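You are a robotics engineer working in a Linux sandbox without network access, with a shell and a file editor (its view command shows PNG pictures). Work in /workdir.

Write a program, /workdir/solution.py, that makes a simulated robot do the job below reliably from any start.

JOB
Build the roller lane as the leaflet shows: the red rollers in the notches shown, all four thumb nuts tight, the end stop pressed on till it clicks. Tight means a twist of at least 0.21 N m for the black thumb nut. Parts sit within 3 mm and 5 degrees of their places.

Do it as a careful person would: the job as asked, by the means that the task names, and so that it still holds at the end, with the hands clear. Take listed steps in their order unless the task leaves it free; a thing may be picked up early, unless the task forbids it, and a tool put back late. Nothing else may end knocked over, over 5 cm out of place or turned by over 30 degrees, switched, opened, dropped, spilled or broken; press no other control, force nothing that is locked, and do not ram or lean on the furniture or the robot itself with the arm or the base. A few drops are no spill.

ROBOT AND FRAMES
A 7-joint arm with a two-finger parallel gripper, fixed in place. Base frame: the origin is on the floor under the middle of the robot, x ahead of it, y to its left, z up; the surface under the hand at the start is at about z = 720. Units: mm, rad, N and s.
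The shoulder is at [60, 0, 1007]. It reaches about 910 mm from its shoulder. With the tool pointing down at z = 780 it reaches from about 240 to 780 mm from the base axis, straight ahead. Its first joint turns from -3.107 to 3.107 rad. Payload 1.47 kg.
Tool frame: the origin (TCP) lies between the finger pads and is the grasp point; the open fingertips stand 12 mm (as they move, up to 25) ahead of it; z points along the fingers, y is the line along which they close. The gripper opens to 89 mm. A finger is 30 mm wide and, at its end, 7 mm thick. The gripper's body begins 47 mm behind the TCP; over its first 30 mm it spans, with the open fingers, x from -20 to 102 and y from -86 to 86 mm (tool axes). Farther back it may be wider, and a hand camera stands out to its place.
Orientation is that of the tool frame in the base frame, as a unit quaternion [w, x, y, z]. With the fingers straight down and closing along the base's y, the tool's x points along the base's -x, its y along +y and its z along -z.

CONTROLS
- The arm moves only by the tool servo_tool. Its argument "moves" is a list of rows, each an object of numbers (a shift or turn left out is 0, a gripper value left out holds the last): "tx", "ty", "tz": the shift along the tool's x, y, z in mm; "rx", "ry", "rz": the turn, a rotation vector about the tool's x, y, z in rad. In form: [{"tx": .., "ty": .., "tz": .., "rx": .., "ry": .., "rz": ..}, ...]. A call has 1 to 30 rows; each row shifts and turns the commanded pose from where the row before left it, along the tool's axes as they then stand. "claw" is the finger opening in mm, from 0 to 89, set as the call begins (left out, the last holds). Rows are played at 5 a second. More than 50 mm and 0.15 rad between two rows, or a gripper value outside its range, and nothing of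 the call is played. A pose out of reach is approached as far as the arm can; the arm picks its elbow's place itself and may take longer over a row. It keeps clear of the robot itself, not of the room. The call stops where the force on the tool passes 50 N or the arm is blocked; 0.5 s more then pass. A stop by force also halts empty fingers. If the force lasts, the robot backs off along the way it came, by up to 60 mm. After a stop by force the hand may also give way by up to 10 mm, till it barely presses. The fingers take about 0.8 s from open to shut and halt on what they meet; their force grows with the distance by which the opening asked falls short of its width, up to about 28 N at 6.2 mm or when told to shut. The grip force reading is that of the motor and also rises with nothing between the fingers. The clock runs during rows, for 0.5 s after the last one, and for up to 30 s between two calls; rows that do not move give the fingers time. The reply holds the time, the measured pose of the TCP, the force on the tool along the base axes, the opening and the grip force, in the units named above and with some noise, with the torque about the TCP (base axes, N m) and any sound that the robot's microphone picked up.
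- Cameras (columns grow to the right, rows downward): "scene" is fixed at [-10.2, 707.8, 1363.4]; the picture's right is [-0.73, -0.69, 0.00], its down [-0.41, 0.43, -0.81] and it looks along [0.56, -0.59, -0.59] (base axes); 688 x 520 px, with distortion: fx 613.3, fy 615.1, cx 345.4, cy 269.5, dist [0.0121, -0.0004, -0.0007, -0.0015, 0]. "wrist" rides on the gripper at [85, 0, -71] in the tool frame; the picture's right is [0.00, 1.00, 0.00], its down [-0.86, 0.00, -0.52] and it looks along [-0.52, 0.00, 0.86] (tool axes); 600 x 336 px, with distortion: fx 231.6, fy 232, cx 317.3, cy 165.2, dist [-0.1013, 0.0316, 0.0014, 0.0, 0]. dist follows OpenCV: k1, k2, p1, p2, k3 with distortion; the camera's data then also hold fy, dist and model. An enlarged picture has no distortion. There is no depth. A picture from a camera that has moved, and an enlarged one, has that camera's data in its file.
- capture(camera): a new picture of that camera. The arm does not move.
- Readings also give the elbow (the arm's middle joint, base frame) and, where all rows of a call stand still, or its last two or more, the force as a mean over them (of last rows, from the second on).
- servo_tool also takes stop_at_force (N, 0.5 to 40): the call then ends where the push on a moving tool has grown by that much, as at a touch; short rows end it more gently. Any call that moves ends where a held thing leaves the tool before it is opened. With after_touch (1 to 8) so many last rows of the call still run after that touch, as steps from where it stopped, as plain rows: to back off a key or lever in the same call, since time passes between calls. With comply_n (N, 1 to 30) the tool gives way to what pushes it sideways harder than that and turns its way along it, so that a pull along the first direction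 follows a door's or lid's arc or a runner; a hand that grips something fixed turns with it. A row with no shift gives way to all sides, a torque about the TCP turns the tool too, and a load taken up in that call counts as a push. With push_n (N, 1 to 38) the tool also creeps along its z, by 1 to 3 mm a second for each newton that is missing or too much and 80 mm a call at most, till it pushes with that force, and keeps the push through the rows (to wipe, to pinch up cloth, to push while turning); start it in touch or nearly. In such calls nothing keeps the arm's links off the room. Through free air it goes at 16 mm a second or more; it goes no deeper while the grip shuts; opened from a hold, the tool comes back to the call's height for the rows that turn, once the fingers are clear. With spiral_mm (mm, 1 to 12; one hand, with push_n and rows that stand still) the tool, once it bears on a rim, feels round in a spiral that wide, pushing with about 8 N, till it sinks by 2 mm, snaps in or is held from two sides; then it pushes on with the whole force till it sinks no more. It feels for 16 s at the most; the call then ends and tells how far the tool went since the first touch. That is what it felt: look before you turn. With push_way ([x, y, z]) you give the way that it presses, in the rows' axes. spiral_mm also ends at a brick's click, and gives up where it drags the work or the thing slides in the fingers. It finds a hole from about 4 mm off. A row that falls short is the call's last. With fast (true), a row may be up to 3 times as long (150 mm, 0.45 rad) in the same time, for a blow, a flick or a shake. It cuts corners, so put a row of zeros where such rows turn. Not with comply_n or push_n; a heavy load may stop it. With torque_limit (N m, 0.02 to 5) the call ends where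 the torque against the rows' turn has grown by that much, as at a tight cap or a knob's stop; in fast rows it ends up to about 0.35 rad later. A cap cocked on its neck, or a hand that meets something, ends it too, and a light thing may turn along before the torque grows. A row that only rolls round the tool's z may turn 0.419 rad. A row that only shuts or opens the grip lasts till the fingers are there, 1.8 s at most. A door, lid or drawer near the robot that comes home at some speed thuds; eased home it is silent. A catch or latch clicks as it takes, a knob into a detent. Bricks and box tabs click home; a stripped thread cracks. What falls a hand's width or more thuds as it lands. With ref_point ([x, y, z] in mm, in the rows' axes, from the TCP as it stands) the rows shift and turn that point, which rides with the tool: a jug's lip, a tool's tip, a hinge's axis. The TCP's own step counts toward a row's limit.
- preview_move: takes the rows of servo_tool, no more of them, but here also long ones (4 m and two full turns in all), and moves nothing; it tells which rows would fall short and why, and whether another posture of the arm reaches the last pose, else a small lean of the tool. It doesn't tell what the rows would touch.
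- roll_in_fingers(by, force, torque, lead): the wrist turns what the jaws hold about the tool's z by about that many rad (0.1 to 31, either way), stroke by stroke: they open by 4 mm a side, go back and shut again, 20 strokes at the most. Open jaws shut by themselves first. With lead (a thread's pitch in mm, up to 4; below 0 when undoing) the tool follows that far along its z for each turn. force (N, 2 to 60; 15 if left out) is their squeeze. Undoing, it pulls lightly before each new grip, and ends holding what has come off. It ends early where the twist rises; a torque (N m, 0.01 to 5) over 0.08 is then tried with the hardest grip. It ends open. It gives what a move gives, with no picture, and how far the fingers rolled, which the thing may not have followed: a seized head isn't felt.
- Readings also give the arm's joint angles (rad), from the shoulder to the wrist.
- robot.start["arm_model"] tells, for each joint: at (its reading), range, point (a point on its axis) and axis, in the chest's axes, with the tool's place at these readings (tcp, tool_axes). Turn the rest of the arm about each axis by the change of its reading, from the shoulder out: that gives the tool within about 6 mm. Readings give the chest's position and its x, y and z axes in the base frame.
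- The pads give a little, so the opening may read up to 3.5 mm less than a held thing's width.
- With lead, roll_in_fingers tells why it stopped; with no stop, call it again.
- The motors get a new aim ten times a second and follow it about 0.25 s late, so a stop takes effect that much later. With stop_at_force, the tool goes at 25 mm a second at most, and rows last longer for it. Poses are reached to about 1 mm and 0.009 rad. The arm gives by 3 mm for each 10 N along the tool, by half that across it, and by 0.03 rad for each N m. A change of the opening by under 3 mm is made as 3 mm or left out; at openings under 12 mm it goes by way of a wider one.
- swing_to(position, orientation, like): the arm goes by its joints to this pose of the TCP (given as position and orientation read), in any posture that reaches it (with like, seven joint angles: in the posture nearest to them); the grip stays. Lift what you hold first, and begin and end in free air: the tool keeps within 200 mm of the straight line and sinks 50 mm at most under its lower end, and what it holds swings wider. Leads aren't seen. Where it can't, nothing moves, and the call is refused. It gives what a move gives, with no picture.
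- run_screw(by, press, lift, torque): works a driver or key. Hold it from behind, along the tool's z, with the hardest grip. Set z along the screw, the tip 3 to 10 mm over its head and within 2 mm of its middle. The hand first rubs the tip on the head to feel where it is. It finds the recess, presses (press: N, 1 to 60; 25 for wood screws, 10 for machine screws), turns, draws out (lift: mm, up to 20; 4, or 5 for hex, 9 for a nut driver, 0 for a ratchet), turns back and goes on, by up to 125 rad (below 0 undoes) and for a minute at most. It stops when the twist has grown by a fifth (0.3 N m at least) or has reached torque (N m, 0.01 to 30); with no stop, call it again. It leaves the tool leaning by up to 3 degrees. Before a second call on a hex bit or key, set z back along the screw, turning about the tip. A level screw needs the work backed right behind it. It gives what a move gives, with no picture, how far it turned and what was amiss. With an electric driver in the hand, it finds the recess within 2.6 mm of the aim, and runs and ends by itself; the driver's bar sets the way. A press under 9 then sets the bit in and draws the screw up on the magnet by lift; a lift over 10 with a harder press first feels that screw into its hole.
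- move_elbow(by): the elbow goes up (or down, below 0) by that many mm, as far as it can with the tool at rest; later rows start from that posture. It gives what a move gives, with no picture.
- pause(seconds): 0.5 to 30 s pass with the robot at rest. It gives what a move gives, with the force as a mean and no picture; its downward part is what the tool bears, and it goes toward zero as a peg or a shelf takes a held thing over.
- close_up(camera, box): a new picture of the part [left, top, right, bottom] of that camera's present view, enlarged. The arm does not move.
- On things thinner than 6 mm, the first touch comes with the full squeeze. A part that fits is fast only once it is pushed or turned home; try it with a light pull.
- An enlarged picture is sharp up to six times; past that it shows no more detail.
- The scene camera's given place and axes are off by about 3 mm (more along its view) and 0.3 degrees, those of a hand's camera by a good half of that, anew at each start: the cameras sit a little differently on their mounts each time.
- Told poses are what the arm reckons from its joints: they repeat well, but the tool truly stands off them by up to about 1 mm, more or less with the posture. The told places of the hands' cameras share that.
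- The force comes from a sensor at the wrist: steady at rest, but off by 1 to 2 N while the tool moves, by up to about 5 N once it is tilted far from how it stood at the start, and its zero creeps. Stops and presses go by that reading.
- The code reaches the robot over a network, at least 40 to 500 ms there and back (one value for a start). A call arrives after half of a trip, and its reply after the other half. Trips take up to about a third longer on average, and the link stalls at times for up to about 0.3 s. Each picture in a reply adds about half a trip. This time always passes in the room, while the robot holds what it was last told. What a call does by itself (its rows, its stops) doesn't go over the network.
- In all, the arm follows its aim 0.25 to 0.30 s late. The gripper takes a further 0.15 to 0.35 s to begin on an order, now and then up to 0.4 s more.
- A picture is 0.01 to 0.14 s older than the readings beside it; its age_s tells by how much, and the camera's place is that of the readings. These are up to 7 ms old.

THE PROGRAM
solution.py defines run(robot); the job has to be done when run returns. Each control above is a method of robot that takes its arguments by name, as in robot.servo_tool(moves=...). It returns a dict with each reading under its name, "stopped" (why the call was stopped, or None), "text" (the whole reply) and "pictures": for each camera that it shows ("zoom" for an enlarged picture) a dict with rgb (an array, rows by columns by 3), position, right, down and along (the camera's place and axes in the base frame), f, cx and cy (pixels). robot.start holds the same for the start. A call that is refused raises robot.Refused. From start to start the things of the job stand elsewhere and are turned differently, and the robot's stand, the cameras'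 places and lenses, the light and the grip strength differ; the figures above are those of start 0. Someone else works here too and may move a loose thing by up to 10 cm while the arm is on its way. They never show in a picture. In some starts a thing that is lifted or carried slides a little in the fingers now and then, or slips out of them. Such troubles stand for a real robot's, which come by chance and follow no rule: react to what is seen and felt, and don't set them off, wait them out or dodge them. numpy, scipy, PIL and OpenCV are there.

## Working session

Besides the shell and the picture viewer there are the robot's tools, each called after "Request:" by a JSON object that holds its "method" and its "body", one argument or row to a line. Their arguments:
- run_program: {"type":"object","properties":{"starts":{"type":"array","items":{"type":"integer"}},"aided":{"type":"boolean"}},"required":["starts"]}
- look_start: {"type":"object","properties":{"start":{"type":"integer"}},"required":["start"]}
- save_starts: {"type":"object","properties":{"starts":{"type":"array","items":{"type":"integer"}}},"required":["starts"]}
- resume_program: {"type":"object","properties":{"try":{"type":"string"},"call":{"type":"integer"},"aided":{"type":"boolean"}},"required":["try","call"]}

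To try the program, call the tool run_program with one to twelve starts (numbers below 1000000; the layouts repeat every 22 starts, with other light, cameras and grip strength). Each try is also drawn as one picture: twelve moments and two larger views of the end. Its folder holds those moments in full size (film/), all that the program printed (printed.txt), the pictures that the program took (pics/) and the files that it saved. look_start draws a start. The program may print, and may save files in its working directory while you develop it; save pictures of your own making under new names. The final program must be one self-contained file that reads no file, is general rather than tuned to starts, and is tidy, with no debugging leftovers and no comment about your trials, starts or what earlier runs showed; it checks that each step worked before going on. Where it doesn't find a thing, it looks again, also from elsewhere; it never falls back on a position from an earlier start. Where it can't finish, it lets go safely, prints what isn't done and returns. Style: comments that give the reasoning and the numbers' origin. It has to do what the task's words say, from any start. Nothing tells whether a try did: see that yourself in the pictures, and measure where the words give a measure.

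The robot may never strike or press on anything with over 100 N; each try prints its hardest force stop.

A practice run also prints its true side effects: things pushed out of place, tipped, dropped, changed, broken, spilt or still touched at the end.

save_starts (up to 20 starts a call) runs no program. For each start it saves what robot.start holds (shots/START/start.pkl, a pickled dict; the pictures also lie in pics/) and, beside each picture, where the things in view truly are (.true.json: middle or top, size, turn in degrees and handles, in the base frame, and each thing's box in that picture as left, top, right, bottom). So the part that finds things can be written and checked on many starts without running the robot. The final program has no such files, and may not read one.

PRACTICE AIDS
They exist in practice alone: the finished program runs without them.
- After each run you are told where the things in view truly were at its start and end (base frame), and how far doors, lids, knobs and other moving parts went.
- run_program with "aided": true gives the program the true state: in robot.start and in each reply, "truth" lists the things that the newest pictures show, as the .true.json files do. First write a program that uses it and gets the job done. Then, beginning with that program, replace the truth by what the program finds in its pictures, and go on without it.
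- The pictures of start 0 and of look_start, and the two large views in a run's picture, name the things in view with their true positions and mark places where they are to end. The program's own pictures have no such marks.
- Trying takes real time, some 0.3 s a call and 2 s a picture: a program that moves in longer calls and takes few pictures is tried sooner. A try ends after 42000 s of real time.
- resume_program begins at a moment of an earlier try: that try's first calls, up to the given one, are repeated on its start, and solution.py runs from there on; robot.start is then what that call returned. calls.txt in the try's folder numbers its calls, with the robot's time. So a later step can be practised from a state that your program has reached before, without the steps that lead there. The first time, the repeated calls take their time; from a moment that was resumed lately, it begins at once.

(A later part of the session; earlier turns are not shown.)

```bash
cd /workdir && cat src/10_head.py src/20_view.py
```

```text
"""Builds the roller lane as its leaflet shows.

Every part is found in the wrist camera's pictures by fitting its outline, picked up, measured
again in the fingers and set into the lane under a force guard. The base plate lies loose, so
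it is measured anew as the work goes on. Units: mm, rad, N. Poses are 4 x 4 matrices.
"""
import collections
import copy
import functools
import itertools
import re

import cv2
import numpy as np
from scipy import ndimage
from scipy.spatial.transform import Rotation

# ---------------------------------------------------------------------------------------------
# The kit. Sizes are triangulated from close-ups. The lane's frame has its origin in the middle
# of the plate's top, x along the arrow and z up; a part's frame is in the middle of its box.
# ---------------------------------------------------------------------------------------------
TABLE = 720.0                       # from the task; refined when the plate is measured
MAT, PLATE = 6.0, 6.0               # thickness of the mat, and of the plate that lies on it
MAT_HALF, MAT_Y = (420.0, 171.5), 82.0      # the mat's size, and its middle as the kit is laid out
PLATE_HALF = (224.6, 81.3)
ARROW = [(101.1, 0), (60.4, 25.4), (60.4, 8.7), (-100.3, 8.7), (-100.3, -8.7), (60.4, -8.7),
         (60.4, -25.4)]
STUD_X, STUD_Y, STUD_TOP = 205.0, 71.0, 59.7
STUDS = [(STUD_X, STUD_Y), (-STUD_X, STUD_Y), (-STUD_X, -STUD_Y), (STUD_X, -STUD_Y)]
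THREAD = 6.0                        # a nut's way down from where its thread takes; the pitch is 1
TAB_X, TAB_HALF = 205.0, (5.8, 11.7, 9.2)
NOTCHES = 171.0 - 38.0 * np.arange(10)      # counted from the end stop
# Half of a notch seen from the side, from its chamfered mouth down: (x, z) in the rail's frame.
NOTCH = [(5.3, 14.0), (3.6, 12.0), (3.6, 2.3)]
AXLE_Z = 19.3                       # a seated roller's axis over the plate
HOLE = 4.0                          # radius of the bars' holes; a stud's is 3
SLEEVE, PIN = 59.0, 3.0             # a roller's half length without its pins; their radius
NUT_HEAD = (-2.4, 8.25)             # the knurled head's extent along the nut's axis
COLLAR = 8.0                        # radius of the collar under that head
HALF = {'rail': (220.0, 8.0, 14.0), 'guide': (220.0, 8.0, 8.0), 'white': (77.0, 12.0, 12.0),
        'red': (77.0, 12.0, 12.0), 'nut': (14.0, 14.0, 8.25), 'stop': (12.0, 28.0, 33.0)}
KIT = {'rail': 2, 'guide': 2, 'red': 2, 'stop': 1, 'white': 8, 'nut': 4}
BARS, ROLLERS = ('rail', 'guide'), ('white', 'red')
NAMES = {'rail': 'notched rail', 'guide': 'yellow guide', 'white': 'white roller',
         'red': 'red roller', 'nut': 'thumb nut', 'stop': 'end stop'}
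PANEL_HALF = (92.5, 33.5)           # the plate as the leaflet draws it from above
LEAFLET = ((-315, -50, 0), (110, 250, 0))   # the sheet's corners from that drawing's middle

UP = np.array([0.0, 0.0, 1.0])


class Setback(Exception):
    """A step did not work, but may be tried again."""


class OutOfReach(Setback):
    """The arm cannot follow a way from its present posture."""


class GivenUp(Exception):
    """A step has failed too often."""


class Part:
    """A thing of a kind at a pose. Its quality is the share of its outline that was seen there."""

    def __init__(self, kind, where):
        self.kind, self.pose, self.quality = kind, where, 0.0

    @property
    def middle(self):
        return self.pose[:3, 3]

    @property
    def fallen(self):
        """Whether it is a bar that lies on its side or upside down."""
        return self.kind in BARS and self.pose[2, 2] < 0.7

    def at(self, where):
        moved = copy.copy(self)
        moved.pose = where
        return moved

    def outline(self, eye):
        return OUTLINES[self.kind](self, eye)

    def corners(self, margin=0.0):
        half = np.add(HALF[self.kind], margin)
        return carry(self.pose, box_points(-half, half))

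    def surface(self):
        return carry(self.pose, surface_of(self.kind))

    def gap_to(self, points):
        """How far points lie outside the part's box; below 0 inside it."""
        return (np.abs(carry(inverse(self.pose), points)) - HALF[self.kind]).max(axis=-1)

    def hides(self, points, eye):
        """Whether the part's box stands between points and an eye."""
        start = carry(inverse(self.pose), points)
        sight = carry(inverse(self.pose), eye) - start + 1e-9
        shares = np.sort([(side * np.array(HALF[self.kind]) - start) / sight for side in (1, -1)], axis=0)
        return np.maximum(shares[0].max(axis=1), 0.005) < shares[1].min(axis=1)


# ---------------------------------------------------------------------------------------------
# Geometry
# ---------------------------------------------------------------------------------------------
def turn(*vector):
    """The rotation matrix of a rotation vector."""
    return cv2.Rodrigues(np.ravel(vector).astype(float))[0]


def turn_vector(rotation):
    return Rotation.from_matrix(rotation).as_rotvec()


def turn_onto(a, b):
    """The smallest rotation that takes the unit vector a to b."""
    axis = np.cross(a, b)
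    return turn(unit(axis) * np.arctan2(np.linalg.norm(axis), a @ b))


def unit(vector):
    return vector / (np.linalg.norm(vector, axis=-1, keepdims=True) + 1e-12)


def angle_between(a, b):
    return np.arccos(np.clip(a @ b, -1, 1))


def wrap(angle):
    return (angle + np.pi) % (2 * np.pi) - np.pi


def heading(vector):
    return np.arctan2(vector[1], vector[0])


def pose(position=(0, 0, 0), rotation=np.eye(3)):
    result = np.eye(4)
    result[:3, :3], result[:3, 3] = rotation, position
    return result


def turned(*vector):
    return pose(rotation=turn(*vector))


def inverse(where):
    return pose(-where[:3, :3].T @ where[:3, 3], where[:3, :3].T)


def carry(where, points):
    """Points given in the frame `where`, in its parent frame."""
    return np.asarray(points, float) @ where[:3, :3].T + where[:3, 3]


def shifted(where, shift):
    return pose(where[:3, 3] + shift, where[:3, :3])


def raised(where, height):
    return shifted(where, UP * height)


def backed(tool, distance):
    """A tool pose drawn back along the fingers."""
    return shifted(tool, -distance * tool[:3, 2])


def box_points(low, high, spacing=1e9):
    """A grid of points on the faces of a box; without a spacing, its corners."""
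    axes = [np.linspace(a, b, int(np.ceil(abs(b - a) / spacing)) + 1) for a, b in zip(low, high)]
    grid = np.array(list(itertools.product(*axes)))
    return grid[((grid == low) | (grid == high)).any(axis=1)]


def tube_points(radius, low, high):
    """Points on a cylinder about z."""
    return np.vstack([ring(0, 0, z, radius, int(2 * radius))[:, :3]
                      for z in np.linspace(low, high, int((high - low) / 4) + 2)])


@functools.lru_cache(None)
def surface_of(kind):
    """Points about 4 mm apart on a part, for keeping the hand clear of it."""
    half = np.array(HALF[kind])
    if kind in ROLLERS:
        return np.vstack([tube_points(half[1], -SLEEVE, SLEEVE),
                          tube_points(PIN, -half[0], half[0])])[:, [2, 0, 1]]
    if kind == 'nut':
        return np.vstack([tube_points(half[0], *NUT_HEAD), tube_points(COLLAR, -half[2], half[2])])
    return box_points(-half, half, 4.0)


# ---------------------------------------------------------------------------------------------
# The hand's shape in the tool frame, measured in the scene camera's pictures
# ---------------------------------------------------------------------------------------------
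def tip_reach(opening):
    """How far the fingertips stand ahead of the TCP (found by touching a flat top)."""
    return np.interp(opening, (0, 16, 28, 35, 50, 70, 89), (24.6, 25.2, 25.0, 24.6, 22.8, 18.8, 12.3))


@functools.lru_cache(None)
def hand_boxes(opening):
    """The hand's half at y > 0 as boxes (low, high), and the corners of both halves' boxes."""
    tip, pad = tip_reach(opening), opening / 2
    link = np.linspace((0, pad + 12, tip - 44), (0, pad + 42, tip - 66), 5)
    boxes = np.array([((-15, pad, tip - 40), (15, pad + 7, tip)),               # pad
                      ((-9, pad + 7, tip - 40), (9, pad + 12.5, tip - 9)),      # rib on its back
                      ((-14, pad - 2, tip - 66), (14, pad + 14, tip - 42)),     # inner link
                      *((joint - (11, 7, 7), joint + (11, 7, 7)) for joint in link),
                      ((-25, 0, -100), (25, 50, -47)),          # body
                      ((-42, 0, -230), (42, 52, -100)),         # upper body
                      ((25, 0, -98), (102, 15, -60)),           # camera
                      ((-62, 0, -112), (-25, 17, -72)),         # box on the hand's back
                      ((-65, 0, -400), (65, 65, -230))], float)     # the arm's last joints
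    return boxes, np.array([box_points(*box) * (1, side, 1) for box in boxes for side in (1, -1)])


# ---------------------------------------------------------------------------------------------
# Pictures
# ---------------------------------------------------------------------------------------------
def told_pose(picture):
    """A picture's camera as told: x to the right, y down, z along the view."""
    axes = np.array([picture['right'], picture['down'], picture['along']], float).T
    return pose(picture['position'], Rotation.from_matrix(axes).as_matrix())


class Camera:
    """What stays the same in all pictures of one camera: its mounting error and colour cast."""

    def __init__(self, picture):
        self.lens = picture
        self.error = np.eye(4)
        # The brightest greyish pixels are the white table; they give the white balance.
        pixels = cv2.blur(picture['rgb'].astype(np.float32), (5, 5)).reshape(-1, 3)
        low, high = pixels.min(axis=1), pixels.max(axis=1)
        grey = pixels[(low > 0.75 * high) & (high < 250)]
        white = np.median(grey[grey.sum(axis=1) >= np.percentile(grey.sum(axis=1), 70)], axis=0)
        self.gains = (200.0 / white).astype(np.float32)


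class View:
    """One picture, with the means to go between its pixels and the base frame."""

    def __init__(self, picture, camera, tool=None, opening=None):
        self.camera, self.tool = camera, tool
        self.told = told_pose(picture)
        self.image = picture['rgb'].astype(np.float32) * camera.gains
        self.size = np.array(self.image.shape[1::-1])
        self.focal = np.array([picture['f'], picture.get('fy', picture['f'])])
        self.centre = np.array([picture['cx'], picture['cy']])
        self.distortion = np.array(picture.get('dist', np.zeros(5)), float)
        self.smoothed = {}
        self.free = np.ones(self.image.shape[:2], np.uint8)
        for corners in hand_boxes(round(opening))[1][:18] if tool is not None else ():
            self.hide(carry(tool, corners))             # the fingers and the body

    def hide(self, corners):
        """Leaves out of account what lies behind a convex thing."""
        ends = np.array(list(itertools.combinations(corners, 2)))
        pixels, depth = self.project(np.vstack(np.linspace(ends[:, 0], ends[:, 1], 12)))
        if (depth > 10).any():
            hull = cv2.convexHull(np.clip(pixels[depth > 10], -9999, 9999).astype(np.int32))
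            cv2.fillConvexPoly(self.free, hull, 0)

    @property
    def pose(self):
        return self.told @ self.camera.error

    @property
    def eye(self):
        return self.pose[:3, 3]

    def project(self, points):
        """The pixels and depths of points, by OpenCV's lens model."""
        local = carry(inverse(self.pose), points)
        depth = local[..., 2]
        x, y = np.moveaxis(np.clip(local[..., :2] / np.maximum(depth, 1)[..., None], -9, 9), -1, 0)
        k1, k2, p1, p2, k3 = self.distortion
        square = np.minimum(x * x + y * y, 4.0)     # the model holds only within the picture
        gain = 1 + square * (k1 + square * (k2 + square * k3))
        bent = np.stack([x * gain + 2 * p1 * x * y + p2 * (square + 2 * x * x),
                         y * gain + 2 * p2 * x * y + p1 * (square + 2 * y * y)], axis=-1)
        return bent * self.focal + self.centre, depth

    def rays(self, pixels):
        plain = ((np.asarray(pixels, float) - self.centre) / self.focal).reshape(-1, 1, 2)
        plain = cv2.undistortPoints(plain, np.eye(3), self.distortion)[:, 0]
        return unit(np.c_[plain, np.ones(len(plain))] @ self.pose[:3, :3].T)

    def at_height(self, point, height):
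        """Where the line of sight through a point reaches another height."""
        sight = point - self.eye
        return self.eye + sight * (height - self.eye[2]) / sight[2]

    def shows(self, points, margin=2):
        pixels, depth = self.project(points)
        inside = ((pixels >= margin) & (pixels <= self.size - 1 - margin)).all(axis=-1)
        u, v = np.moveaxis(np.clip(pixels, 0, self.size - 1).astype(int), -1, 0)
        return inside & (depth > 10) & (self.free[v, u] > 0)

    def sample(self, pixels, blur=0.7):
        """The colours at pixels, from the picture smoothed by about `blur` pixels."""
        level = max(0, int(round(2 * np.log2(blur / 0.7))))
        if level not in self.smoothed:
            self.smoothed[level] = cv2.GaussianBlur(self.image, (0, 0), 0.7 * 2 ** (level / 2))
        grid = pixels.astype(np.float32).reshape(len(pixels), -1, 2)
        colours = cv2.remap(self.smoothed[level], grid, None, cv2.INTER_LINEAR,
                            borderMode=cv2.BORDER_REPLICATE)
        return colours.reshape(pixels.shape[:-1] + (3,))

    def colours(self, points):
        """The colours at those of the points that show."""
        points = points[self.shows(points)]
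        return self.sample(self.project(points)[0]) if len(points) else np.zeros((0, 3))

    def find_edges(self, points, tangents, reach):
        """Looks up to `reach` mm to both sides of outline points for the picture's edge.

        Gives for each point the edge's offset in pixels, its contrast, how the offset changes
        as the point moves (pixels per mm along the base axes), and the reach in pixels."""
        pixels, depth = self.project(points)
        along = unit(self.project(points + 0.2 * tangents)[0] - pixels)
        across = along[:, ::-1] * (1, -1)
        span = max(2.0, reach * self.focal[0] / np.median(depth))
        blur = max(0.7, span / 7)
        step = max(0.5, blur / 2)
        offsets = step * np.arange(-int(span / step) - 3, int(span / step) + 4)
        grid = (pixels[:, None, None] + offsets[:, None, None] * across[:, None, None]
                + (np.arange(-2, 3) * max(1.0, blur))[:, None] * along[:, None, None])
        profile = self.sample(grid, blur).mean(axis=2)
        slope = np.linalg.norm(profile[:, 4:] - profile[:, :-4], axis=2)
        contrast = slope / (np.linalg.norm(profile, axis=2).mean(axis=1, keepdims=True) + 50)
        before, here, after = contrast[:, :-2], contrast[:, 1:-1], contrast[:, 2:]
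        offsets = offsets[3:-3]
        # Of several edges, prefer the near one unless it is much the weaker.
        merit = np.sqrt(here) * ((here >= before) & (here > after)) * np.exp(-(offsets / span) ** 2)
        best = np.arange(len(points)), merit.argmax(axis=1)
        bend = np.minimum(before[best] - 2 * here[best] + after[best], -1e-9)
        offset = offsets[best[1]] + step * np.clip((before[best] - after[best]) / (2 * bend), -1, 1)
        change = np.stack([((self.project(points + 0.1 * axis)[0] - pixels) * across).sum(axis=1)
                           for axis in np.eye(3)], axis=1) / 0.1
        return offset, here[best] * (merit[best] > 0), change, span


# ---------------------------------------------------------------------------------------------
# Outlines: the edges of a thing that show from an eye point, in the thing's own frame.
# A stroke is an array of rows (point, tangent).
# ---------------------------------------------------------------------------------------------
def line(a, b, spacing=4.0):
    a, b = np.array(a, float), np.array(b, float)
    count = max(2, int(np.linalg.norm(b - a) / spacing))
    points = a + np.outer((np.arange(count) + 1) / (count + 1), b - a)
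    return np.c_[points, np.tile(unit(b - a), (count, 1))]


def polygon(corners, z, spacing=4.0):
    return [line((*a, z), (*b, z), spacing) for a, b in zip(corners, corners[1:] + corners[:1])]


def rectangle(x, y, half_x, half_y):
    return [(x + i * half_x, y + j * half_y) for i, j in ((1, 1), (-1, 1), (-1, -1), (1, -1))]


def ring(x, y, z, radius, count):
    angles = np.arange(count) * 2 * np.pi / count
    cos, sin, zero = np.cos(angles), np.sin(angles), np.zeros(count)
    return np.c_[x + radius * cos, y + radius * sin, z + zero, -sin, cos, zero]


def cylinder(eye, radius, low, high, count, spacing):
    """The two flanks of a cylinder about z, and what shows of its two rims."""
    aside = np.arccos(min(1.0, radius / max(np.hypot(*eye[:2]), 1e-6)))
    strokes = [line((radius * np.cos(a), radius * np.sin(a), low),
                    (radius * np.cos(a), radius * np.sin(a), high), spacing)
               for a in (heading(eye) - aside, heading(eye) + aside) if aside > 0]
    for z, faces_eye in ((low, eye[2] < low), (high, eye[2] > high)):
        rim = ring(0, 0, z, radius, count)
        strokes.append(rim[faces_eye | (rim[:, :2] @ eye[:2] > radius ** 2)])
    return strokes


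def bar_outline(part, eye):
    """The face that lies uppermost: it alone stands out in any light."""
    length, width, top = HALF[part.kind]
    _, sideways, upward = part.pose[2, :3]
    notches = NOTCHES if part.kind == 'rail' and upward > -0.7 else []
    if abs(sideways) > 0.7:
        notch = NOTCH + [(-x, z) for x, z in NOTCH[::-1]]
        corners = rectangle(0, 0, length, top)
        corners[1:1] = [(at + x, z) for at in notches for x, z in notch]
        return np.vstack(polygon(corners, np.sign(sideways) * width))[:, [0, 2, 1, 3, 5, 4]]
    top *= np.sign(upward)
    strokes = [ring(x, 0, top, HOLE, 16) for x in (-STUD_X, STUD_X)]
    ends = [length] + [x + side * NOTCH[0][0] for x in notches for side in (1, -1)] + [-length]
    for a, b in zip(ends[::2], ends[1::2]):
        strokes += polygon(rectangle((a + b) / 2, 0, (a - b) / 2, width), top)
    return np.vstack(strokes)


def roller_outline(part, eye):
    eye = eye[[1, 2, 0]]            # drawn about z, then turned to lie along x
    length, radius, _ = HALF[part.kind]
    strokes = cylinder(eye, radius, -SLEEVE, SLEEVE, 28, 4.0)
    for end in (-1, 1):
        pin = np.vstack(cylinder(eye, PIN, *sorted((end * (SLEEVE + 2), end * length)), 8, 3.0))
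        if end * eye[2] > SLEEVE:
            strokes.append(pin)
        else:                       # of the far pin, only what the sleeve does not hide
            share = (end * SLEEVE - pin[:, 2]) / (eye[2] - pin[:, 2])
            passing = pin[:, :2] + share[:, None] * (eye[:2] - pin[:, :2])
            strokes.append(pin[np.linalg.norm(passing, axis=1) > radius + 1])
    return np.vstack(strokes)[:, [2, 0, 1, 5, 3, 4]]


def nut_outline(part, eye):
    # The knurl's mean radius is 13.8. A chamfer of 1 mm leads in to the head's face, whose crisp
    # rim stands for the knurl's edge on the near side. Both faces of the head look alike.
    middle, half = np.mean(NUT_HEAD), np.ptp(NUT_HEAD) / 2
    side = np.sign(eye[2] - middle)
    height = abs(eye[2] - middle)
    flanks = np.vstack(cylinder(np.r_[eye[:2], height], 13.8, -half, half - 1, 36, 2.5))
    face = ring(0, 0, half, 13.05, 36)
    near = [(points[:, :2] @ eye[:2] > 150) & (height > half) for points in (flanks, face)]
    head = np.vstack([flanks[~(near[0] & (flanks[:, 2] == half - 1))], face[near[1]]])
    strokes = [head * (1, 1, side, 1, 1, 1) + (0, 0, middle, 0, 0, 0)]
    if abs(eye[2]) > 0.3 * np.linalg.norm(eye):         # the hole
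        strokes.append(ring(0, 0, side * HALF['nut'][2], 3.25, 20))
    if eye[2] < NUT_HEAD[0]:                            # the near edge of the collar underneath
        collar = ring(0, 0, -HALF['nut'][2], COLLAR, 20)
        strokes.append(collar[collar[:, :2] @ eye[:2] > 0])
    return np.vstack(strokes)


def stop_outline(part, eye):
    half, strokes = np.array(HALF['stop']), []
    for axis, i, j in itertools.product(range(3), (-1, 1), (-1, 1)):
        signs = np.roll((0, i, j), axis)
        if (signs * eye > half).any():      # a face at this edge shows
            reach = np.eye(3)[axis] * half
            strokes.append(line(signs * half - reach, signs * half + reach))
    return np.vstack(strokes)


def flat_outline(part, eye):
    corners = {'arrow': ARROW, 'mat': rectangle(0, 0, *MAT_HALF), 'panel': rectangle(0, 0, *PANEL_HALF)}
    return np.vstack(polygon(corners[part.kind], 0, 2.0 if part.kind == 'arrow' else 4.0))


OUTLINES = {'rail': bar_outline, 'guide': bar_outline, 'white': roller_outline,
            'red': roller_outline, 'nut': nut_outline, 'stop': stop_outline,
            'arrow': flat_outline, 'mat': flat_outline, 'panel': flat_outline}


class Lane(Part):
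    """The plate, and the parts that are built onto it with their poses in its frame."""

    def __init__(self, where):
        super().__init__('lane', where)
        self.built = []
        self.bare = False           # whether to leave the parts out of the outline

    def parts(self):
        return [part.at(self.pose @ part.pose) for part in self.built]

    def outline(self, eye):
        """What shows of the rim, the arrow, the studs' tops and the parts."""
        strokes = [(None, np.vstack(polygon(rectangle(0, 0, *PLATE_HALF), 0) + polygon(ARROW, 0, 2.0)))]
        for part in [] if self.bare else self.built:
            own = part.outline(carry(inverse(part.pose), eye))
            strokes.append((part, np.c_[carry(part.pose, own[:, :3]), own[:, 3:] @ part.pose[:3, :3].T]))
        shown = [ring(x, y, STUD_TOP, 2.05, 40) for x, y in STUDS]      # within their chamfers
        for owner, stroke in strokes:
            for part in self.built:
                if part is not owner:
                    stroke = stroke[~part.hides(stroke[:, :3], eye)]
            shown.append(stroke)
        return np.vstack(shown)

    def surface(self):
        studs = [tube_points(3, 0, STUD_TOP) + (x, y, 0) for x, y in STUDS]
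        tab = box_points(-np.array(TAB_HALF), np.array(TAB_HALF), 4.0) + (TAB_X, 0, TAB_HALF[2])
        return carry(self.pose, np.vstack(studs + [tab] + [part.surface() for part in self.built]))


# ---------------------------------------------------------------------------------------------
# Fitting outlines to pictures
# ---------------------------------------------------------------------------------------------
FAINT = 0.035       # the least contrast that is an edge; grain stays under about 0.02


def edges_of(view, part, reach):
    """The outline's points that show in a view, and what View.find_edges gives for them."""
    outline = part.outline(carry(inverse(part.pose), view.eye))
    points, tangents = carry(part.pose, outline[:, :3]), outline[:, 3:] @ part.pose[:3, :3].T
    shown = view.shows(points, 4)
    if shown.sum() < 6:
        return None
    return (points[shown],) + view.find_edges(points[shown], tangents[shown], reach)


def support(views, part):
    """The share of an outline that lies on an edge of the views, to 0.7 mm or a pixel."""
    found = filter(None, (edges_of(view, part, 1.5) for view in views))
    hits = [(np.abs(offset) < span / 2) & (contrast > FAINT) for _, offset, contrast, _, span in found]
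    return float(np.concatenate(hits).mean()) if hits else 0.0


def fit(views, start, slack, reaches, camera=None):
    """Moves the part `start` so that its outline lies on the edges in the views.

    `slack` is how far off it may be: three shifts and three turns in its own axes. Each of
    `reaches` is one round, which looks that far for edges. With `camera`, that camera's
    mounting error is estimated along with the pose."""
    part = start.at(start.pose)
    mount_slack = (3, 3, 3, 0.006, 0.006, 0.006) if camera else ()     # twice what the task tells
    stiffness = 1 / np.square(np.r_[slack, mount_slack])
    for reach in reaches:
        rows, offsets, weights, spans = [], [], [], []
        for view in views:
            found = edges_of(view, part, reach)
            if found is None:
                continue
            points, offset, contrast, change, span = found
            # How the offsets answer to shifts and turns of the thing and, opposite, of the camera.
            columns = [sign * answer @ frame[:3, :3]
                       for sign, frame in ((1, part.pose), (-1, view.pose))[:2 if camera else 1]
                       for answer in (change, np.cross(points - frame[:3, 3], change))]
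            rows.append(np.hstack(columns))
            offsets.append(offset)
            # Neighbouring points err alike, so a view counts as 12 of them at the most.
            weights.append(np.clip(contrast / FAINT / 2 - 0.3, 0, 1) * min(1, 12 / len(offset)))
            spans.append(np.full(len(offset), span))
        if not rows:
            break
        rows, offsets, weights, spans = map(np.concatenate, (rows, offsets, weights, spans))
        moved = [inverse(start.pose) @ part.pose] + ([camera.error] if camera else [])
        strain = np.concatenate([np.r_[m[:3, 3], turn_vector(m[:3, :3])] for m in moved])
        step = np.zeros(len(stiffness))
        for share in (1.0, 0.5, 0.3, 0.2):          # Cauchy weights that narrow step by step
            scale = np.maximum(0.5, share * spans)
            weight = weights / (1 + ((offsets - rows @ step) / scale) ** 2) / scale ** 2
            step = np.linalg.solve(rows.T @ (rows * weight[:, None]) + np.diag(stiffness),
                                   rows.T @ (weight * offsets) - stiffness * strain)
        part.pose = part.pose @ pose(step[:3], turn(step[3:6]))
        if camera:
            camera.error = camera.error @ pose(step[6:9], turn(step[9:]))
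    part.quality = support(views, part)
    return part


def slides(shift, yaw):
    """The slack of a thing that stays level at its height."""
    return shift, shift, 0.01, 1e-5, 1e-5, yaw


def best_fit(views, starts, slack, reaches):
    # A bar's plain faces also fit where its top with the holes shows, so they have to fit better.
    return max((fit(views, start, slack, reaches) for start in starts),
               key=lambda part: part.quality - 0.1 * part.fallen)
```

```bash
cd /workdir && cat src/30_find.py src/35_leaflet.py src/40_arm.py
```

```text
# ---------------------------------------------------------------------------------------------
# Finding things: colour on a level plan proposes places, and the outline's fit confirms them
# ---------------------------------------------------------------------------------------------
def ramp(value, low, high):
    return np.clip((value - low) / (high - low), 0, 1)


def likeness(kind, colours):
    """How much colours look like a thing's, from 0 to 1, whatever the lighting.

    The bounds lie well outside the spread of the log ratios measured on each thing."""
    red, green, blue = np.moveaxis(np.log(np.maximum(colours, 0) + 8), -1, 0)
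    reddish, yellowish = red - green, green - blue
    if kind == 'plate':
        return ramp(np.minimum(-reddish, yellowish), -0.01, 0.04) * ramp(yellowish, 0.5, 0.35)
    if kind == 'red':
        return ramp(reddish, 0.4, 0.7) * ramp(yellowish, 0.45, 0.25)
    if kind == 'stop':
        return (ramp(reddish, 0.2, 0.4) * ramp(yellowish - 0.3 * reddish, 0, 0.1)
                * ramp(2 * reddish - yellowish, 0, 0.2))
    if kind == 'guide':
        return ramp(yellowish, 0.35, 0.65) * ramp(reddish, 0.5, 0.35)
    grey = ramp(np.abs(reddish), 0.3, 0.15) * ramp(np.abs(yellowish), 0.3, 0.15)
    if kind == 'nut':
        return grey * ramp(green, np.log(170), np.log(30))
    bright = grey * ramp(green, np.log(40), np.log(280))
    if kind == 'white':     # a little warmer than the table, which is as bright
        return bright * (0.8 + 0.2 * ramp(red - blue, -0.04, 0.04))
    return bright


def plan(views, area, height, cell):
    """The views laid out as one level plan: its points and colours, NaN where nothing shows.

    Each cell comes from the view that sees it most steeply. Past 55 degrees from straight
    down, upright things are stretched beyond recognition."""
    x, y = np.meshgrid(*(np.arange(low, high, cell) for low, high in area))
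    points = np.dstack([x, y, np.full_like(x, height)])
    colours, steepest = np.full(points.shape, np.nan), np.full(x.shape, np.cos(np.radians(55)))
    for view in views:
        steep = unit(view.eye - points)[..., 2]
        take = view.shows(points) & (steep > steepest)
        blur = max(0.7, 0.3 * cell * view.focal[0] / (view.eye[2] - height))
        colours[take] = view.sample(view.project(points)[0], blur)[take]
        steepest[take] = steep[take]
    return points, colours


def across_rectangle(inner, outer, along, ends):
    """Pairs of points, one inside and one outside, across the sides and ends of a rectangle."""
    return ([((x, side * inner[1]), (x, side * outer[1])) for x in along for side in (1, -1)]
            + [((side * inner[0], y), (side * outer[0], y)) for y in ends for side in (1, -1)])


def across_circle(inner, outer):
    return list(zip(ring(0, 0, 0, inner, 12)[:, :2], ring(0, 0, 0, outer, 12)[:, :2]))


ROLLER_PAIRS = across_rectangle((52, 2), (66, 14), np.linspace(-48, 48, 7), (-6, 0, 6))
BAR_PAIRS = across_rectangle((215, 2), (228, 14), NOTCHES[1:] + 19, (-3, 0, 3)) + [
    ((side * x, 0), (side * STUD_X, 0)) for side in (1, -1) for x in (190, 196, 214)]
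NOTCH_PAIRS = [((x + side * 14, 0), (x, 0)) for x in NOTCHES for side in (1, -1)]
# A stencil has the height of a thing's widest part over the table, the plan's cell, the step
# between angles in degrees, the contrast that is half a vote, and the pairs of points.
STENCILS = {
    'plate': [(12, 6.0, 4, 0.2, across_rectangle((208, 66), (240, 97), np.linspace(-180, 180, 9), (-50, -30, 30, 50)))],
    'white': [(17, 3.0, 6, 0.025, ROLLER_PAIRS)],
    'red': [(17, 3.0, 6, 0.2, ROLLER_PAIRS)],
    'guide': [(21, 3.0, 1.2, 0.2, BAR_PAIRS)],
    'rail': [(34, 3.0, 1.2, 0.04, BAR_PAIRS + NOTCH_PAIRS),     # upright, and fallen over
             (24, 3.0, 1.2, 0.04, across_rectangle((214, 4), (228, 19), NOTCHES[1:] + 19, range(-6, 7, 2)))],
    'nut': [(16, 2.0, 180, 0.06, across_circle(9, 22) + across_circle(5, 26))],
    'stop': [(30, 4.0, 180, 0.2, across_circle(9, 60))]}


def proposals(views, area, kind, stencil):
    """The poses at which most of a stencil's pairs have a kind's colour inside, best first."""
    height, cell, step, half_vote, pairs = stencil
    points, colours = plan(views, area, TABLE + height, cell)
    border = int(np.abs(pairs).max() * 1.1 / cell) + 2
    cue = np.pad(likeness(kind, colours).astype(np.float32) / half_vote, border, constant_values=np.nan)
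    rows, columns = points.shape[:2]
    angles, answers = np.radians(np.arange(0, 180, step)), []
    for angle in angles:
        answer = np.zeros((rows, columns), np.float32)
        for pair in np.rint(np.array(pairs) @ turn(0, 0, angle)[:2, :2].T / cell).astype(int) + border:
            inner, outer = (cue[v:v + rows, u:u + columns] for u, v in pair)
            # Bare metal may also look darker than the table. What does not show counts as 0.
            contrast = np.fmax(np.fmax(inner - outer, (outer - inner) * 0.5 * (kind == 'rail')), 0)
            answer += contrast / (contrast + 1)
        answers.append(answer / len(pairs))
    answer, angle = np.max(answers, axis=0), angles[np.argmax(answers, axis=0)]
    smooth = answer + ndimage.gaussian_filter(answer, 1.0)      # puts a plateau's peak in its middle
    peaks = (smooth == ndimage.maximum_filter(smooth, int(22 / cell) | 1)) & (answer > 0.45)
    return [pose(points[peak], turn(0, 0, angle[peak]))
            for peak in sorted(zip(*np.nonzero(peaks)), key=lambda peak: -smooth[peak])]


def find_plate(view):
    """The bare plate's arrow, in a green rectangle of the right size; None if there is none."""
    starts = [Part('arrow', place @ turned(0, 0, flip)) for flip in (0, np.pi)
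              for place in proposals([view], ((150, 950), (-650, 650)), 'plate', *STENCILS['plate'])[:3]]
    if starts:
        arrow = best_fit([view], starts, (20, 20, 2, 0.002, 0.002, 0.05), (8, 6, 4, 3, 2))
        return arrow if arrow.quality > 0.85 else None      # the wrong way round it gets 0.75
    return None


def has_colour(views, part):
    """Whether most of a part's body has its colour."""
    half = np.array(HALF[part.kind])
    extent = np.array({'nut': (6, 6, 0), 'stop': half / 2}.get(part.kind, (0.88 * half[0] if part.kind in BARS else 45, 0, 0)))
    top = np.round(part.pose[2, :3]) * half if part.kind in BARS else UP * 3 * (part.kind == 'nut')
    points = carry(part.pose, box_points(-extent, extent, 12) + top)
    colours = np.vstack([view.colours(points) for view in views])
    least = {'nut': 0.2, 'rail': 0.25}.get(part.kind, 0.4)
    return len(colours) > 0 and np.mean(likeness(part.kind, colours) > least) > 0.6


def ways_to_lie(part):
    """Poses round a roughly known one from which to fit a part, so that one fit ends right."""
    if part.kind == 'stop':         # on its foot, its broad face or its narrow side
        foot = part.middle * (1, 1, 0) + UP * part.corners()[:, 2].min()
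        poses = [pose(foot + UP * HALF['stop'][up], turn(0, 0, yaw) @ turn_onto(np.eye(3)[up], UP))
                 for up in range(3) for yaw in np.radians(np.arange(0, 180, 30))]
    elif part.kind == 'nut':        # on its collar, tipped onto its rim, on its side or on its head
        tips = [(0, 0)] + [(0.7, way) for way in range(0, 360, 60)]
        tips += [(np.pi / 2, way) for way in range(0, 360, 45)] + [(np.pi, 0)]
        head = pose((0, 0, np.mean(NUT_HEAD)))      # what was seen of it is mostly its head
        poses = [pose((part.pose @ head)[:3, 3], turn(0, 0, np.radians(way)) @ turn(tip, 0, 0))
                 @ inverse(head) for tip, way in tips]
    elif part.kind in ROLLERS:
        poses = [part.pose @ turned(0, 0, yaw) for yaw in (-0.07, 0.07)]
    else:                           # on any of a bar's faces, with the uppermost where it was seen
        half = HALF[part.kind]
        top = part.middle + UP * (np.abs(part.pose[2, 1:3]) @ half[1:])
        level = turn_onto(np.array([1.0, 0, 0]), part.pose[:3, 0] * np.copysign(1, part.pose[0, 0]))
        level = level @ turn(np.arctan2(-level[2, 1], level[2, 2]), 0, 0)
        poses = [pose(top - UP * half[2 - quarter % 2], level @ turn(quarter * np.pi / 2, 0, 0))
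                 for quarter in range(4 if part.kind == 'rail' else 2)]
        if part.kind == 'rail':     # it looks much the same one notch farther along
            poses += [part.pose @ pose((along, 0, 0)) for along in (-76, -38, 38, 76)]
    return [part] + [part.at(where) for where in poses]


# How far a rough pose may be off: three shifts and three turns in the part's axes.
ROUGH = {'rail': (8, 5, 3, 0.02, 0.01, 0.03), 'guide': (8, 5, 3, 0.02, 0.01, 0.03),
         'white': (8, 5, 4, 1e-4, 0.12, 0.1), 'red': (8, 5, 4, 1e-4, 0.12, 0.1),
         'nut': (5, 5, 5, 0.4, 0.4, 1e-4), 'stop': (20, 20, 20, 0.3, 0.3, 0.3)}

# The least quality of a part seen from afar. Flat faces show nearly all of their outline; the
# shaded flanks of round things fade into the mat or the table.
LIKELY = {'rail': 0.8, 'guide': 0.75, 'stop': 0.72, 'white': 0.42, 'red': 0.42, 'nut': 0.45}


def part_at(views, kind, place, lane, found):
    """The part of a kind at a proposed place, at its best fit; None if it is no new part."""
    spot = place[:3, 3]
    near = sorted((view for view in views if view.shows(spot[None], 8)[0]),
                  key=lambda view: -unit(view.eye - spot)[2])[:3]
    # A part that fell onto the lane lies higher, by up to the guides' tops.
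    on_lane = (np.abs(carry(inverse(lane.pose), spot))[:2] < np.add(PLATE_HALF, 20)).all()
    feet = TABLE + MAT + np.array((6, 22, 38, 50) if on_lane else (-1,))
    if kind == 'rail':      # on its side, its top lies lower
        feet = np.r_[feet, feet[0] - 12]
    starts = [Part(kind, pose(view.at_height(spot, foot + HALF[kind][2] * (2 if kind in BARS else 1))
                              - UP * HALF[kind][2] * (kind in BARS), place[:3, :3]))
              for view in near[:1] for foot in feet]
    if not starts or not has_colour(near[:1], starts[0]) or is_known(starts, found + lane.parts()):
        return None
    if kind != 'nut':       # its tilt takes a closer look
        starts = [other for start in starts for other in ways_to_lie(start)]
    part = best_fit(near, starts, ROUGH[kind], (18, 13) * (kind == 'stop') + (9, 6, 4, 3, 2))
    if part.fallen:
        part = best_fit(near, ways_to_lie(part), ROUGH[kind], (6, 4, 3, 2))
    if not has_colour(near, part) or is_known([part], found + lane.parts()):
        part.quality = 0.0
    return part


def find_parts(views, area, wanted, lane):
    """The loose parts that show in an area, the surest first. `wanted` counts them by kind."""
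    found = []
    for kind, count in wanted.items():
        for stencil in STENCILS[kind]:
            if sum(part.kind == kind and part.quality > 0.92 for part in found) >= count:
                break
            parts = filter(None, (part_at(views, kind, place, lane, found)
                                  for place in proposals(views, area, kind, stencil)))
            for part in itertools.islice(parts, 4 * KIT[kind] + (4 if kind in BARS else 16)):
                if part.quality > LIKELY[kind]:
                    found.append(part)
    return sorted(found, key=lambda part: -part.quality)


def is_known(guesses, parts):
    """Whether a guess lies within a known part, or is that part itself a little off."""
    return any(part.gap_to(guess.middle) < (3 if part.kind == guess.kind else 0)
               for part in parts for guess in guesses)


# ---------------------------------------------------------------------------------------------
# The leaflet
# ---------------------------------------------------------------------------------------------
def dark_quadrilaterals(view):
    """The poses that the leaflet's drawing "from above" would have at each dark four-sided patch."""
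    shade = cv2.GaussianBlur(view.image.min(axis=2), (0, 0), 0.7)
    paper = ndimage.grey_closing(shade, size=int(view.focal[0] / 8))
    patches = cv2.findContours((shade < 0.62 * paper).astype(np.uint8), cv2.RETR_EXTERNAL,
                               cv2.CHAIN_APPROX_NONE)[0]
    drawn = np.c_[rectangle(0, 0, *PANEL_HALF), np.zeros(4)]
    for patch in sorted(patches, key=cv2.contourArea, reverse=True)[:12]:
        rays = view.rays(patch[:, 0]) @ view.pose[:3, :3]
        hull = cv2.convexHull((rays[:, :2] / rays[:, 2:] * 1000).astype(np.float32))
        corners = cv2.approxPolyDP(hull, 0.03 * cv2.arcLength(hull, True), True)[::-1, 0]
        for first in range(4) if len(corners) == 4 and cv2.contourArea(patch) > 1000 else ():
            _, tilt, shift = cv2.solvePnP(drawn, np.roll(corners, first, axis=0) / np.float64(1000),
                                            np.eye(3), None, flags=cv2.SOLVEPNP_SQPNP)
            yield view.pose @ pose(shift[:, 0], turn(tilt))


def read_panel(view):
    """The red rollers' notches and the drawing's pose, or None if the view does not show them.

    The drawing has the lane's own proportions, so the colours are read at the lane's places."""
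    for start in dark_quadrilaterals(view):
        panel = fit([view], Part('panel', start), (5, 5, 20, 0.2, 0.1, 0.05), (3, 2, 1, 1))

        def colours(xs, ys):
            spots = np.array([[(x, y, 0) for y in ys] for x in xs]) * PANEL_HALF[0] / PLATE_HALF[0]
            return view.sample(view.project(carry(panel.pose, spots))[0]).mean(axis=1)

        rollers, gaps = colours(NOTCHES, (-40, 40)), colours(NOTCHES[1:] + 19, (-40, 40))
        red = likeness('red', rollers) > 0.3
        white = rollers[:, 1] > 1.25 * np.median(gaps[:, 1])
        stop, no_stop = likeness('stop', colours((TAB_X, -TAB_X), (-10, 10)))
        if panel.quality > 0.6 and red.sum() == KIT['red'] and (red != white).all() and stop > no_stop + 0.3:
            upright = panel.pose @ turned(0, 0, np.pi * (panel.pose[2, 1] < 0))
            return np.nonzero(red)[0].tolist(), upright
    return None


# ---------------------------------------------------------------------------------------------
# The arm
# ---------------------------------------------------------------------------------------------
DOWN = np.diag([-1.0, 1.0, -1.0])       # fingers down, the camera on the robot's side
OPEN, SHUT = 89.0, 0.1
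Posture = collections.namedtuple('Posture', 'stretch twist bend roll')


def tool_axes(yaw, lean=(0, 0, 0)):
    """The tool pointing down, turned about the vertical and then leant by a rotation vector."""
    return turn(lean) @ turn(0, 0, yaw) @ DOWN


def yaw_and_lean(where):
    lean = turn_onto(-UP, where[:3, 2])
    return heading((lean.T @ where[:3, :3] @ DOWN)[:, 0]), turn_vector(lean)


class Arm:
    """Moves the tool to poses in the base frame, and takes the wrist camera's pictures."""

    def __init__(self, robot):
        self.robot = robot
        start, model = robot.start, robot.start['arm_model']
        self.snapped = False            # whether something has been heard to click home
        self.note(start)
        chest, points = np.array(start['chest position']), np.array(model['point'])
        tool = pose(chest + model['tcp'],
                    Rotation.from_matrix(np.array(model['tool_axes']).T).as_matrix())
        self.aim = tool                 # the commanded pose, from which rows count
        self.camera = Camera(start['pictures']['wrist'])
        self.mount = inverse(tool) @ told_pose(start['pictures']['wrist'])
        self.shoulder = chest + points[1]
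        # The wrist's centre lies behind the TCP and off the tool's axis.
        wrist = carry(inverse(tool), chest + points[5])
        self.wrist_back, self.wrist_aside = -wrist[2], np.hypot(*wrist[:2])
        self.upper, self.fore = (np.linalg.norm(points[i + 2] - points[i]) for i in (1, 3))
        # The elbow is cranked: the forearm's own axis points lower than the line to the wrist.
        self.crank = np.arccos(abs(unit(points[5] - points[3]) @ model['axis'][4]))
        self.holding = False

    def note(self, reply):
        w, x, y, z = reply['orientation']
        self.reply = reply
        self.tool = pose(reply['position'], Rotation.from_quat([x, y, z, w]).as_matrix())
        self.opening = reply['opening']
        self.snapped |= bool(re.search('snap|click', str(reply.get('heard'))))
        return reply

    def posture(self, where):
        """With the elbow up: the stretch left in mm, and the wrist's three joint angles."""
        fingers = where[:3, 2]
        forearm = on_axis = where[:3, 3] - self.wrist_back * fingers - self.shoulder
        for _ in range(3):
            outward = unit(forearm - (forearm @ fingers) * fingers)
            wrist = on_axis - self.wrist_aside * outward
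            span = np.linalg.norm(wrist)
            along = (span ** 2 + self.upper ** 2 - self.fore ** 2) / (2 * span)
            rise = np.sqrt(max(0.0, self.upper ** 2 - along ** 2))
            elbow_axis = unit(np.cross(UP, wrist))
            upper_arm = (along * wrist + rise * np.cross(wrist, elbow_axis)) / span
            forearm = unit(turn(self.crank * elbow_axis) @ (wrist - upper_arm))
        twist = angle_between(unit(np.cross(forearm, fingers)), elbow_axis)
        return Posture(self.upper + self.fore - span, twist, angle_between(forearm, fingers),
                       -heading(outward @ where[:3, :3]))

    def reaches(self, where, spare=1.0, roll=True):
        """Whether a pose is within the arm's stretch, and clear of the wrist's limits.

        A wrist that passes through straight, or twists far, comes out in another posture."""
        posture = self.posture(where)
        # The task's inner limit, 240 mm from the base axis, is 180 mm from the shoulder.
        near = np.hypot(*(backed(where, self.wrist_back)[:2, 3] - self.shoulder[:2]))
        return (posture.stretch > 12 * spare and near > 160 + 20 * spare
                and posture.twist < 2.0 - 0.2 * spare and posture.bend > 0.12 + 0.08 * spare
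                and (abs(posture.roll) < 3.0 - 0.3 * spare or not roll))

    def is_contorted(self):
        """Whether the joints have drifted out of the elbow-up posture that `posture` assumes."""
        joints = self.reply['joint angles']
        return abs(joints[2]) > 1.9 or abs(joints[4]) > 2.4 or joints[5] < 0

    def path(self, start, goal, step=45.0):
        """Poses on the straight way, turning the way round that keeps the last joint in range."""
        (yaw, lean), (goal_yaw, goal_lean) = yaw_and_lean(start), yaw_and_lean(goal)
        shift, spin = goal[:3, 3] - start[:3, 3], wrap(goal_yaw - yaw)
        roll = self.reply['joint angles'][6] if start is self.aim else self.posture(start).roll
        ways = []
        for spin in (spin, spin - np.copysign(2 * np.pi, spin)):
            turning = abs(spin) + np.linalg.norm(goal_lean - lean)
            count = int(np.ceil(max(1, np.linalg.norm(shift) / step, turning / 0.13)))
            ways.append([pose(start[:3, 3] + shift * t, tool_axes(yaw + spin * t, lean + (goal_lean - lean) * t))
                         for t in np.arange(1, count + 1) / count])
            if abs(np.unwrap([roll] + [self.posture(where).roll for where in ways[-1]])[-1]) < np.pi or turning < 0.1:
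                return ways[-1]
        return ways[0]

    def route(self, goals, step):
        poses = [self.aim]
        for goal in goals:
            if goal is goals[-1] or not np.allclose(goal, poses[-1], atol=1e-4):
                poses += self.path(poses[-1], goal, step)
        return poses[1:]

    def follow(self, poses, rest=2, **options):
        """Plays poses as rows, then `rest` still ones. False if the call was stopped."""
        poses = list(poses) + [poses[-1]] * rest
        while poses:
            batch, poses = [self.aim] + poses[:30], poses[30:]
            steps = [inverse(a) @ b for a, b in zip(batch, batch[1:])]
            rows = [dict(zip(('tx', 'ty', 'tz', 'rx', 'ry', 'rz'),
                             map(float, np.r_[s[:3, 3], turn_vector(s[:3, :3])]))) for s in steps]
            stopped = self.note(self.robot.servo_tool(moves=rows, **options))['stopped']
            self.aim = batch[-1]
            if stopped:
                # The commanded pose stays on the way, as far along as the tool got.
                gaps = [inverse(p) @ self.tool for p in batch]
                nearest = np.argmin([np.linalg.norm(np.r_[g[:3, 3], 200 * turn_vector(g[:3, :3])])
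                                     for g in gaps])
                close = np.linalg.norm(turn_vector(gaps[nearest][:3, :3])) < 0.015
                self.aim = pose(self.tool[:3, 3], (batch[nearest] if close else self.tool)[:3, :3])
            if self.holding and self.opening < 8:       # every part is 16 mm thick or more
                self.holding = False
                raise Setback('it slipped out of the fingers')
            if stopped:
                return False
        return True

    def move(self, *goals, step=45.0, **options):
        """Goes through free air by straight lines."""
        arrived = self.follow(self.route(goals, step), **options)
        miss = inverse(self.aim) @ self.tool
        if not arrived or np.linalg.norm(miss[:3, 3]) > 6:
            self.aim = self.tool
            if arrived:
                raise OutOfReach('the arm fell short')
            raise Setback('the arm was stopped (%s)' % self.reply['stopped'])
        # Rows count from a commanded pose that is never told, so its estimate drifts. Pull it
        # toward the readings, but gently: they scatter by 0.5 mm and 0.005 rad about it.
        self.aim = self.aim @ pose(0.5 * miss[:3, 3], turn(0.15 * turn_vector(miss[:3, :3])))

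    def feel(self, goal, force, step=2.0, **options):
        """Goes slowly until a touch. Gives the distance that was left."""
        self.follow(self.path(self.aim, goal, step), rest=0, stop_at_force=force, **options)
        return float(np.linalg.norm(goal[:3, 3] - self.tool[:3, 3]))

    def find_hole(self, force):
        """Feels round in a small spiral, pushing straight down, until the held part sinks."""
        self.follow([self.aim], push_n=force, spiral_mm=2.0, push_way=(-self.aim[2, :3]).tolist())
        self.aim = pose(self.tool[:3, 3], self.aim[:3, :3])

    def bear_down(self, zero, most):
        """From a touch, presses straight down until a click or a force; then eases off.

        Under load the arm gives outward by 0.4 mm for each mm that it gives upward, which would
        jam a push fit. So each step leads inward, and yields to what side force is left."""
        inward = unit((self.shoulder - self.aim[:3, 3]) * (1, 1, 0))
        way, force = [self.aim], np.zeros(3)
        while not self.snapped and force[2] < most and len(way) < 35:       # about 2 N a step
            way.append(shifted(self.aim, 0.15 * force * (1, 1, 0) + 1.5 * (0.4 * inward - UP)))
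            if not self.follow(way[-1:], rest=3):
                break
            force = self.reply['mean force'] - zero
        self.follow(way[::-2] + way[:1], rest=0)

    def settle(self, goal, within=0.35, yaw_within=0.02):
        """Reaches a pose more closely than one move does.

        The controller ignores errors under about 0.7 mm and 0.005 rad, and what is left stays
        during straight moves. So step off and come back until the rest is small."""
        self.move(goal)
        for attempt in range(14):
            tool = self.view().tool if yaw_within < 0.005 else self.tool
            shift = tool[:2, 3] - goal[:2, 3]
            yaw = turn_vector(tool[:3, :3] @ goal[:3, :3].T)[2]
            lenient = 1 + attempt / 10
            if abs(yaw) > yaw_within * lenient:
                twist = np.sign(yaw) * (0.012 + 0.004 * (attempt % 4))
                self.aim = pose(self.aim[:3, 3], turn(0, 0, 0.25 * yaw) @ self.aim[:3, :3])
                self.move(pose(goal[:3, 3], turn(0, 0, twist) @ goal[:3, :3]), goal)
            elif np.linalg.norm(shift) > within * lenient:
                self.move(raised(goal, 2.5), goal)
            else:
                return

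    def grip(self, opening):
        self.holding = False
        self.follow([self.aim], rest=0, claw=float(opening))
        self.follow([self.aim], rest=0)

    def roll(self, by, torque):
        """Screws a nut on. The thread's pitch is 1 mm."""
        reply = self.note(self.robot.roll_in_fingers(by=by, lead=1.0, torque=torque))
        self.aim = self.tool
        return reply

    def load(self):
        """The force and the torque on the tool, at rest."""
        reply = self.note(self.robot.pause(seconds=0.5))
        return np.array(reply.get('mean force', reply['ft_force'])), np.array(reply['moment'])

    def swing(self, goal):
        """Goes by the joints into the plain elbow-up posture."""
        x, y, z, w = map(float, Rotation.from_matrix(goal[:3, :3]).as_quat())
        like = [float(heading(goal[:3, 3] - self.shoulder)), 0.0, 0.0, 1.9, 0.0, 1.2, float(self.posture(goal).roll)]
        try:
            self.note(self.robot.swing_to(position=goal[:3, 3].tolist(), orientation=[w, x, y, z],
                                          like=like))
            self.aim = self.tool
        except self.robot.Refused:      # rows get there too, though in the present posture
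            self.move(goal)

    def view(self, points=None):
        """A wrist picture, enlarged so that it just holds the points if any are given."""
        if points is None:
            picture = self.robot.capture(camera='wrist')['pictures']['wrist']
        else:
            whole = View(self.camera.lens, self.camera)
            whole.told = self.tool @ self.mount
            pixels = np.clip(whole.project(points)[0], 0, whole.size)
            low, high = pixels.min(axis=0), pixels.max(axis=0)
            # The enlargement is sharp up to six times; past 1.3 it gains nothing on the whole.
            size = max(1 / 6, *((high - low) / whole.size)) * whole.size
            if size[0] > whole.size[0] / 1.3:
                return self.view()
            low = np.clip((low + high - size) / 2, 0, whole.size - size)
            box = [float(v) for v in (*low, *(low + size))]
            picture = self.robot.close_up(camera='wrist', box=box)['pictures']['zoom']
        # The camera's axes are told more finely than the tool's quaternion.
        return View(picture, self.camera, told_pose(picture) @ inverse(self.mount), self.opening)
```

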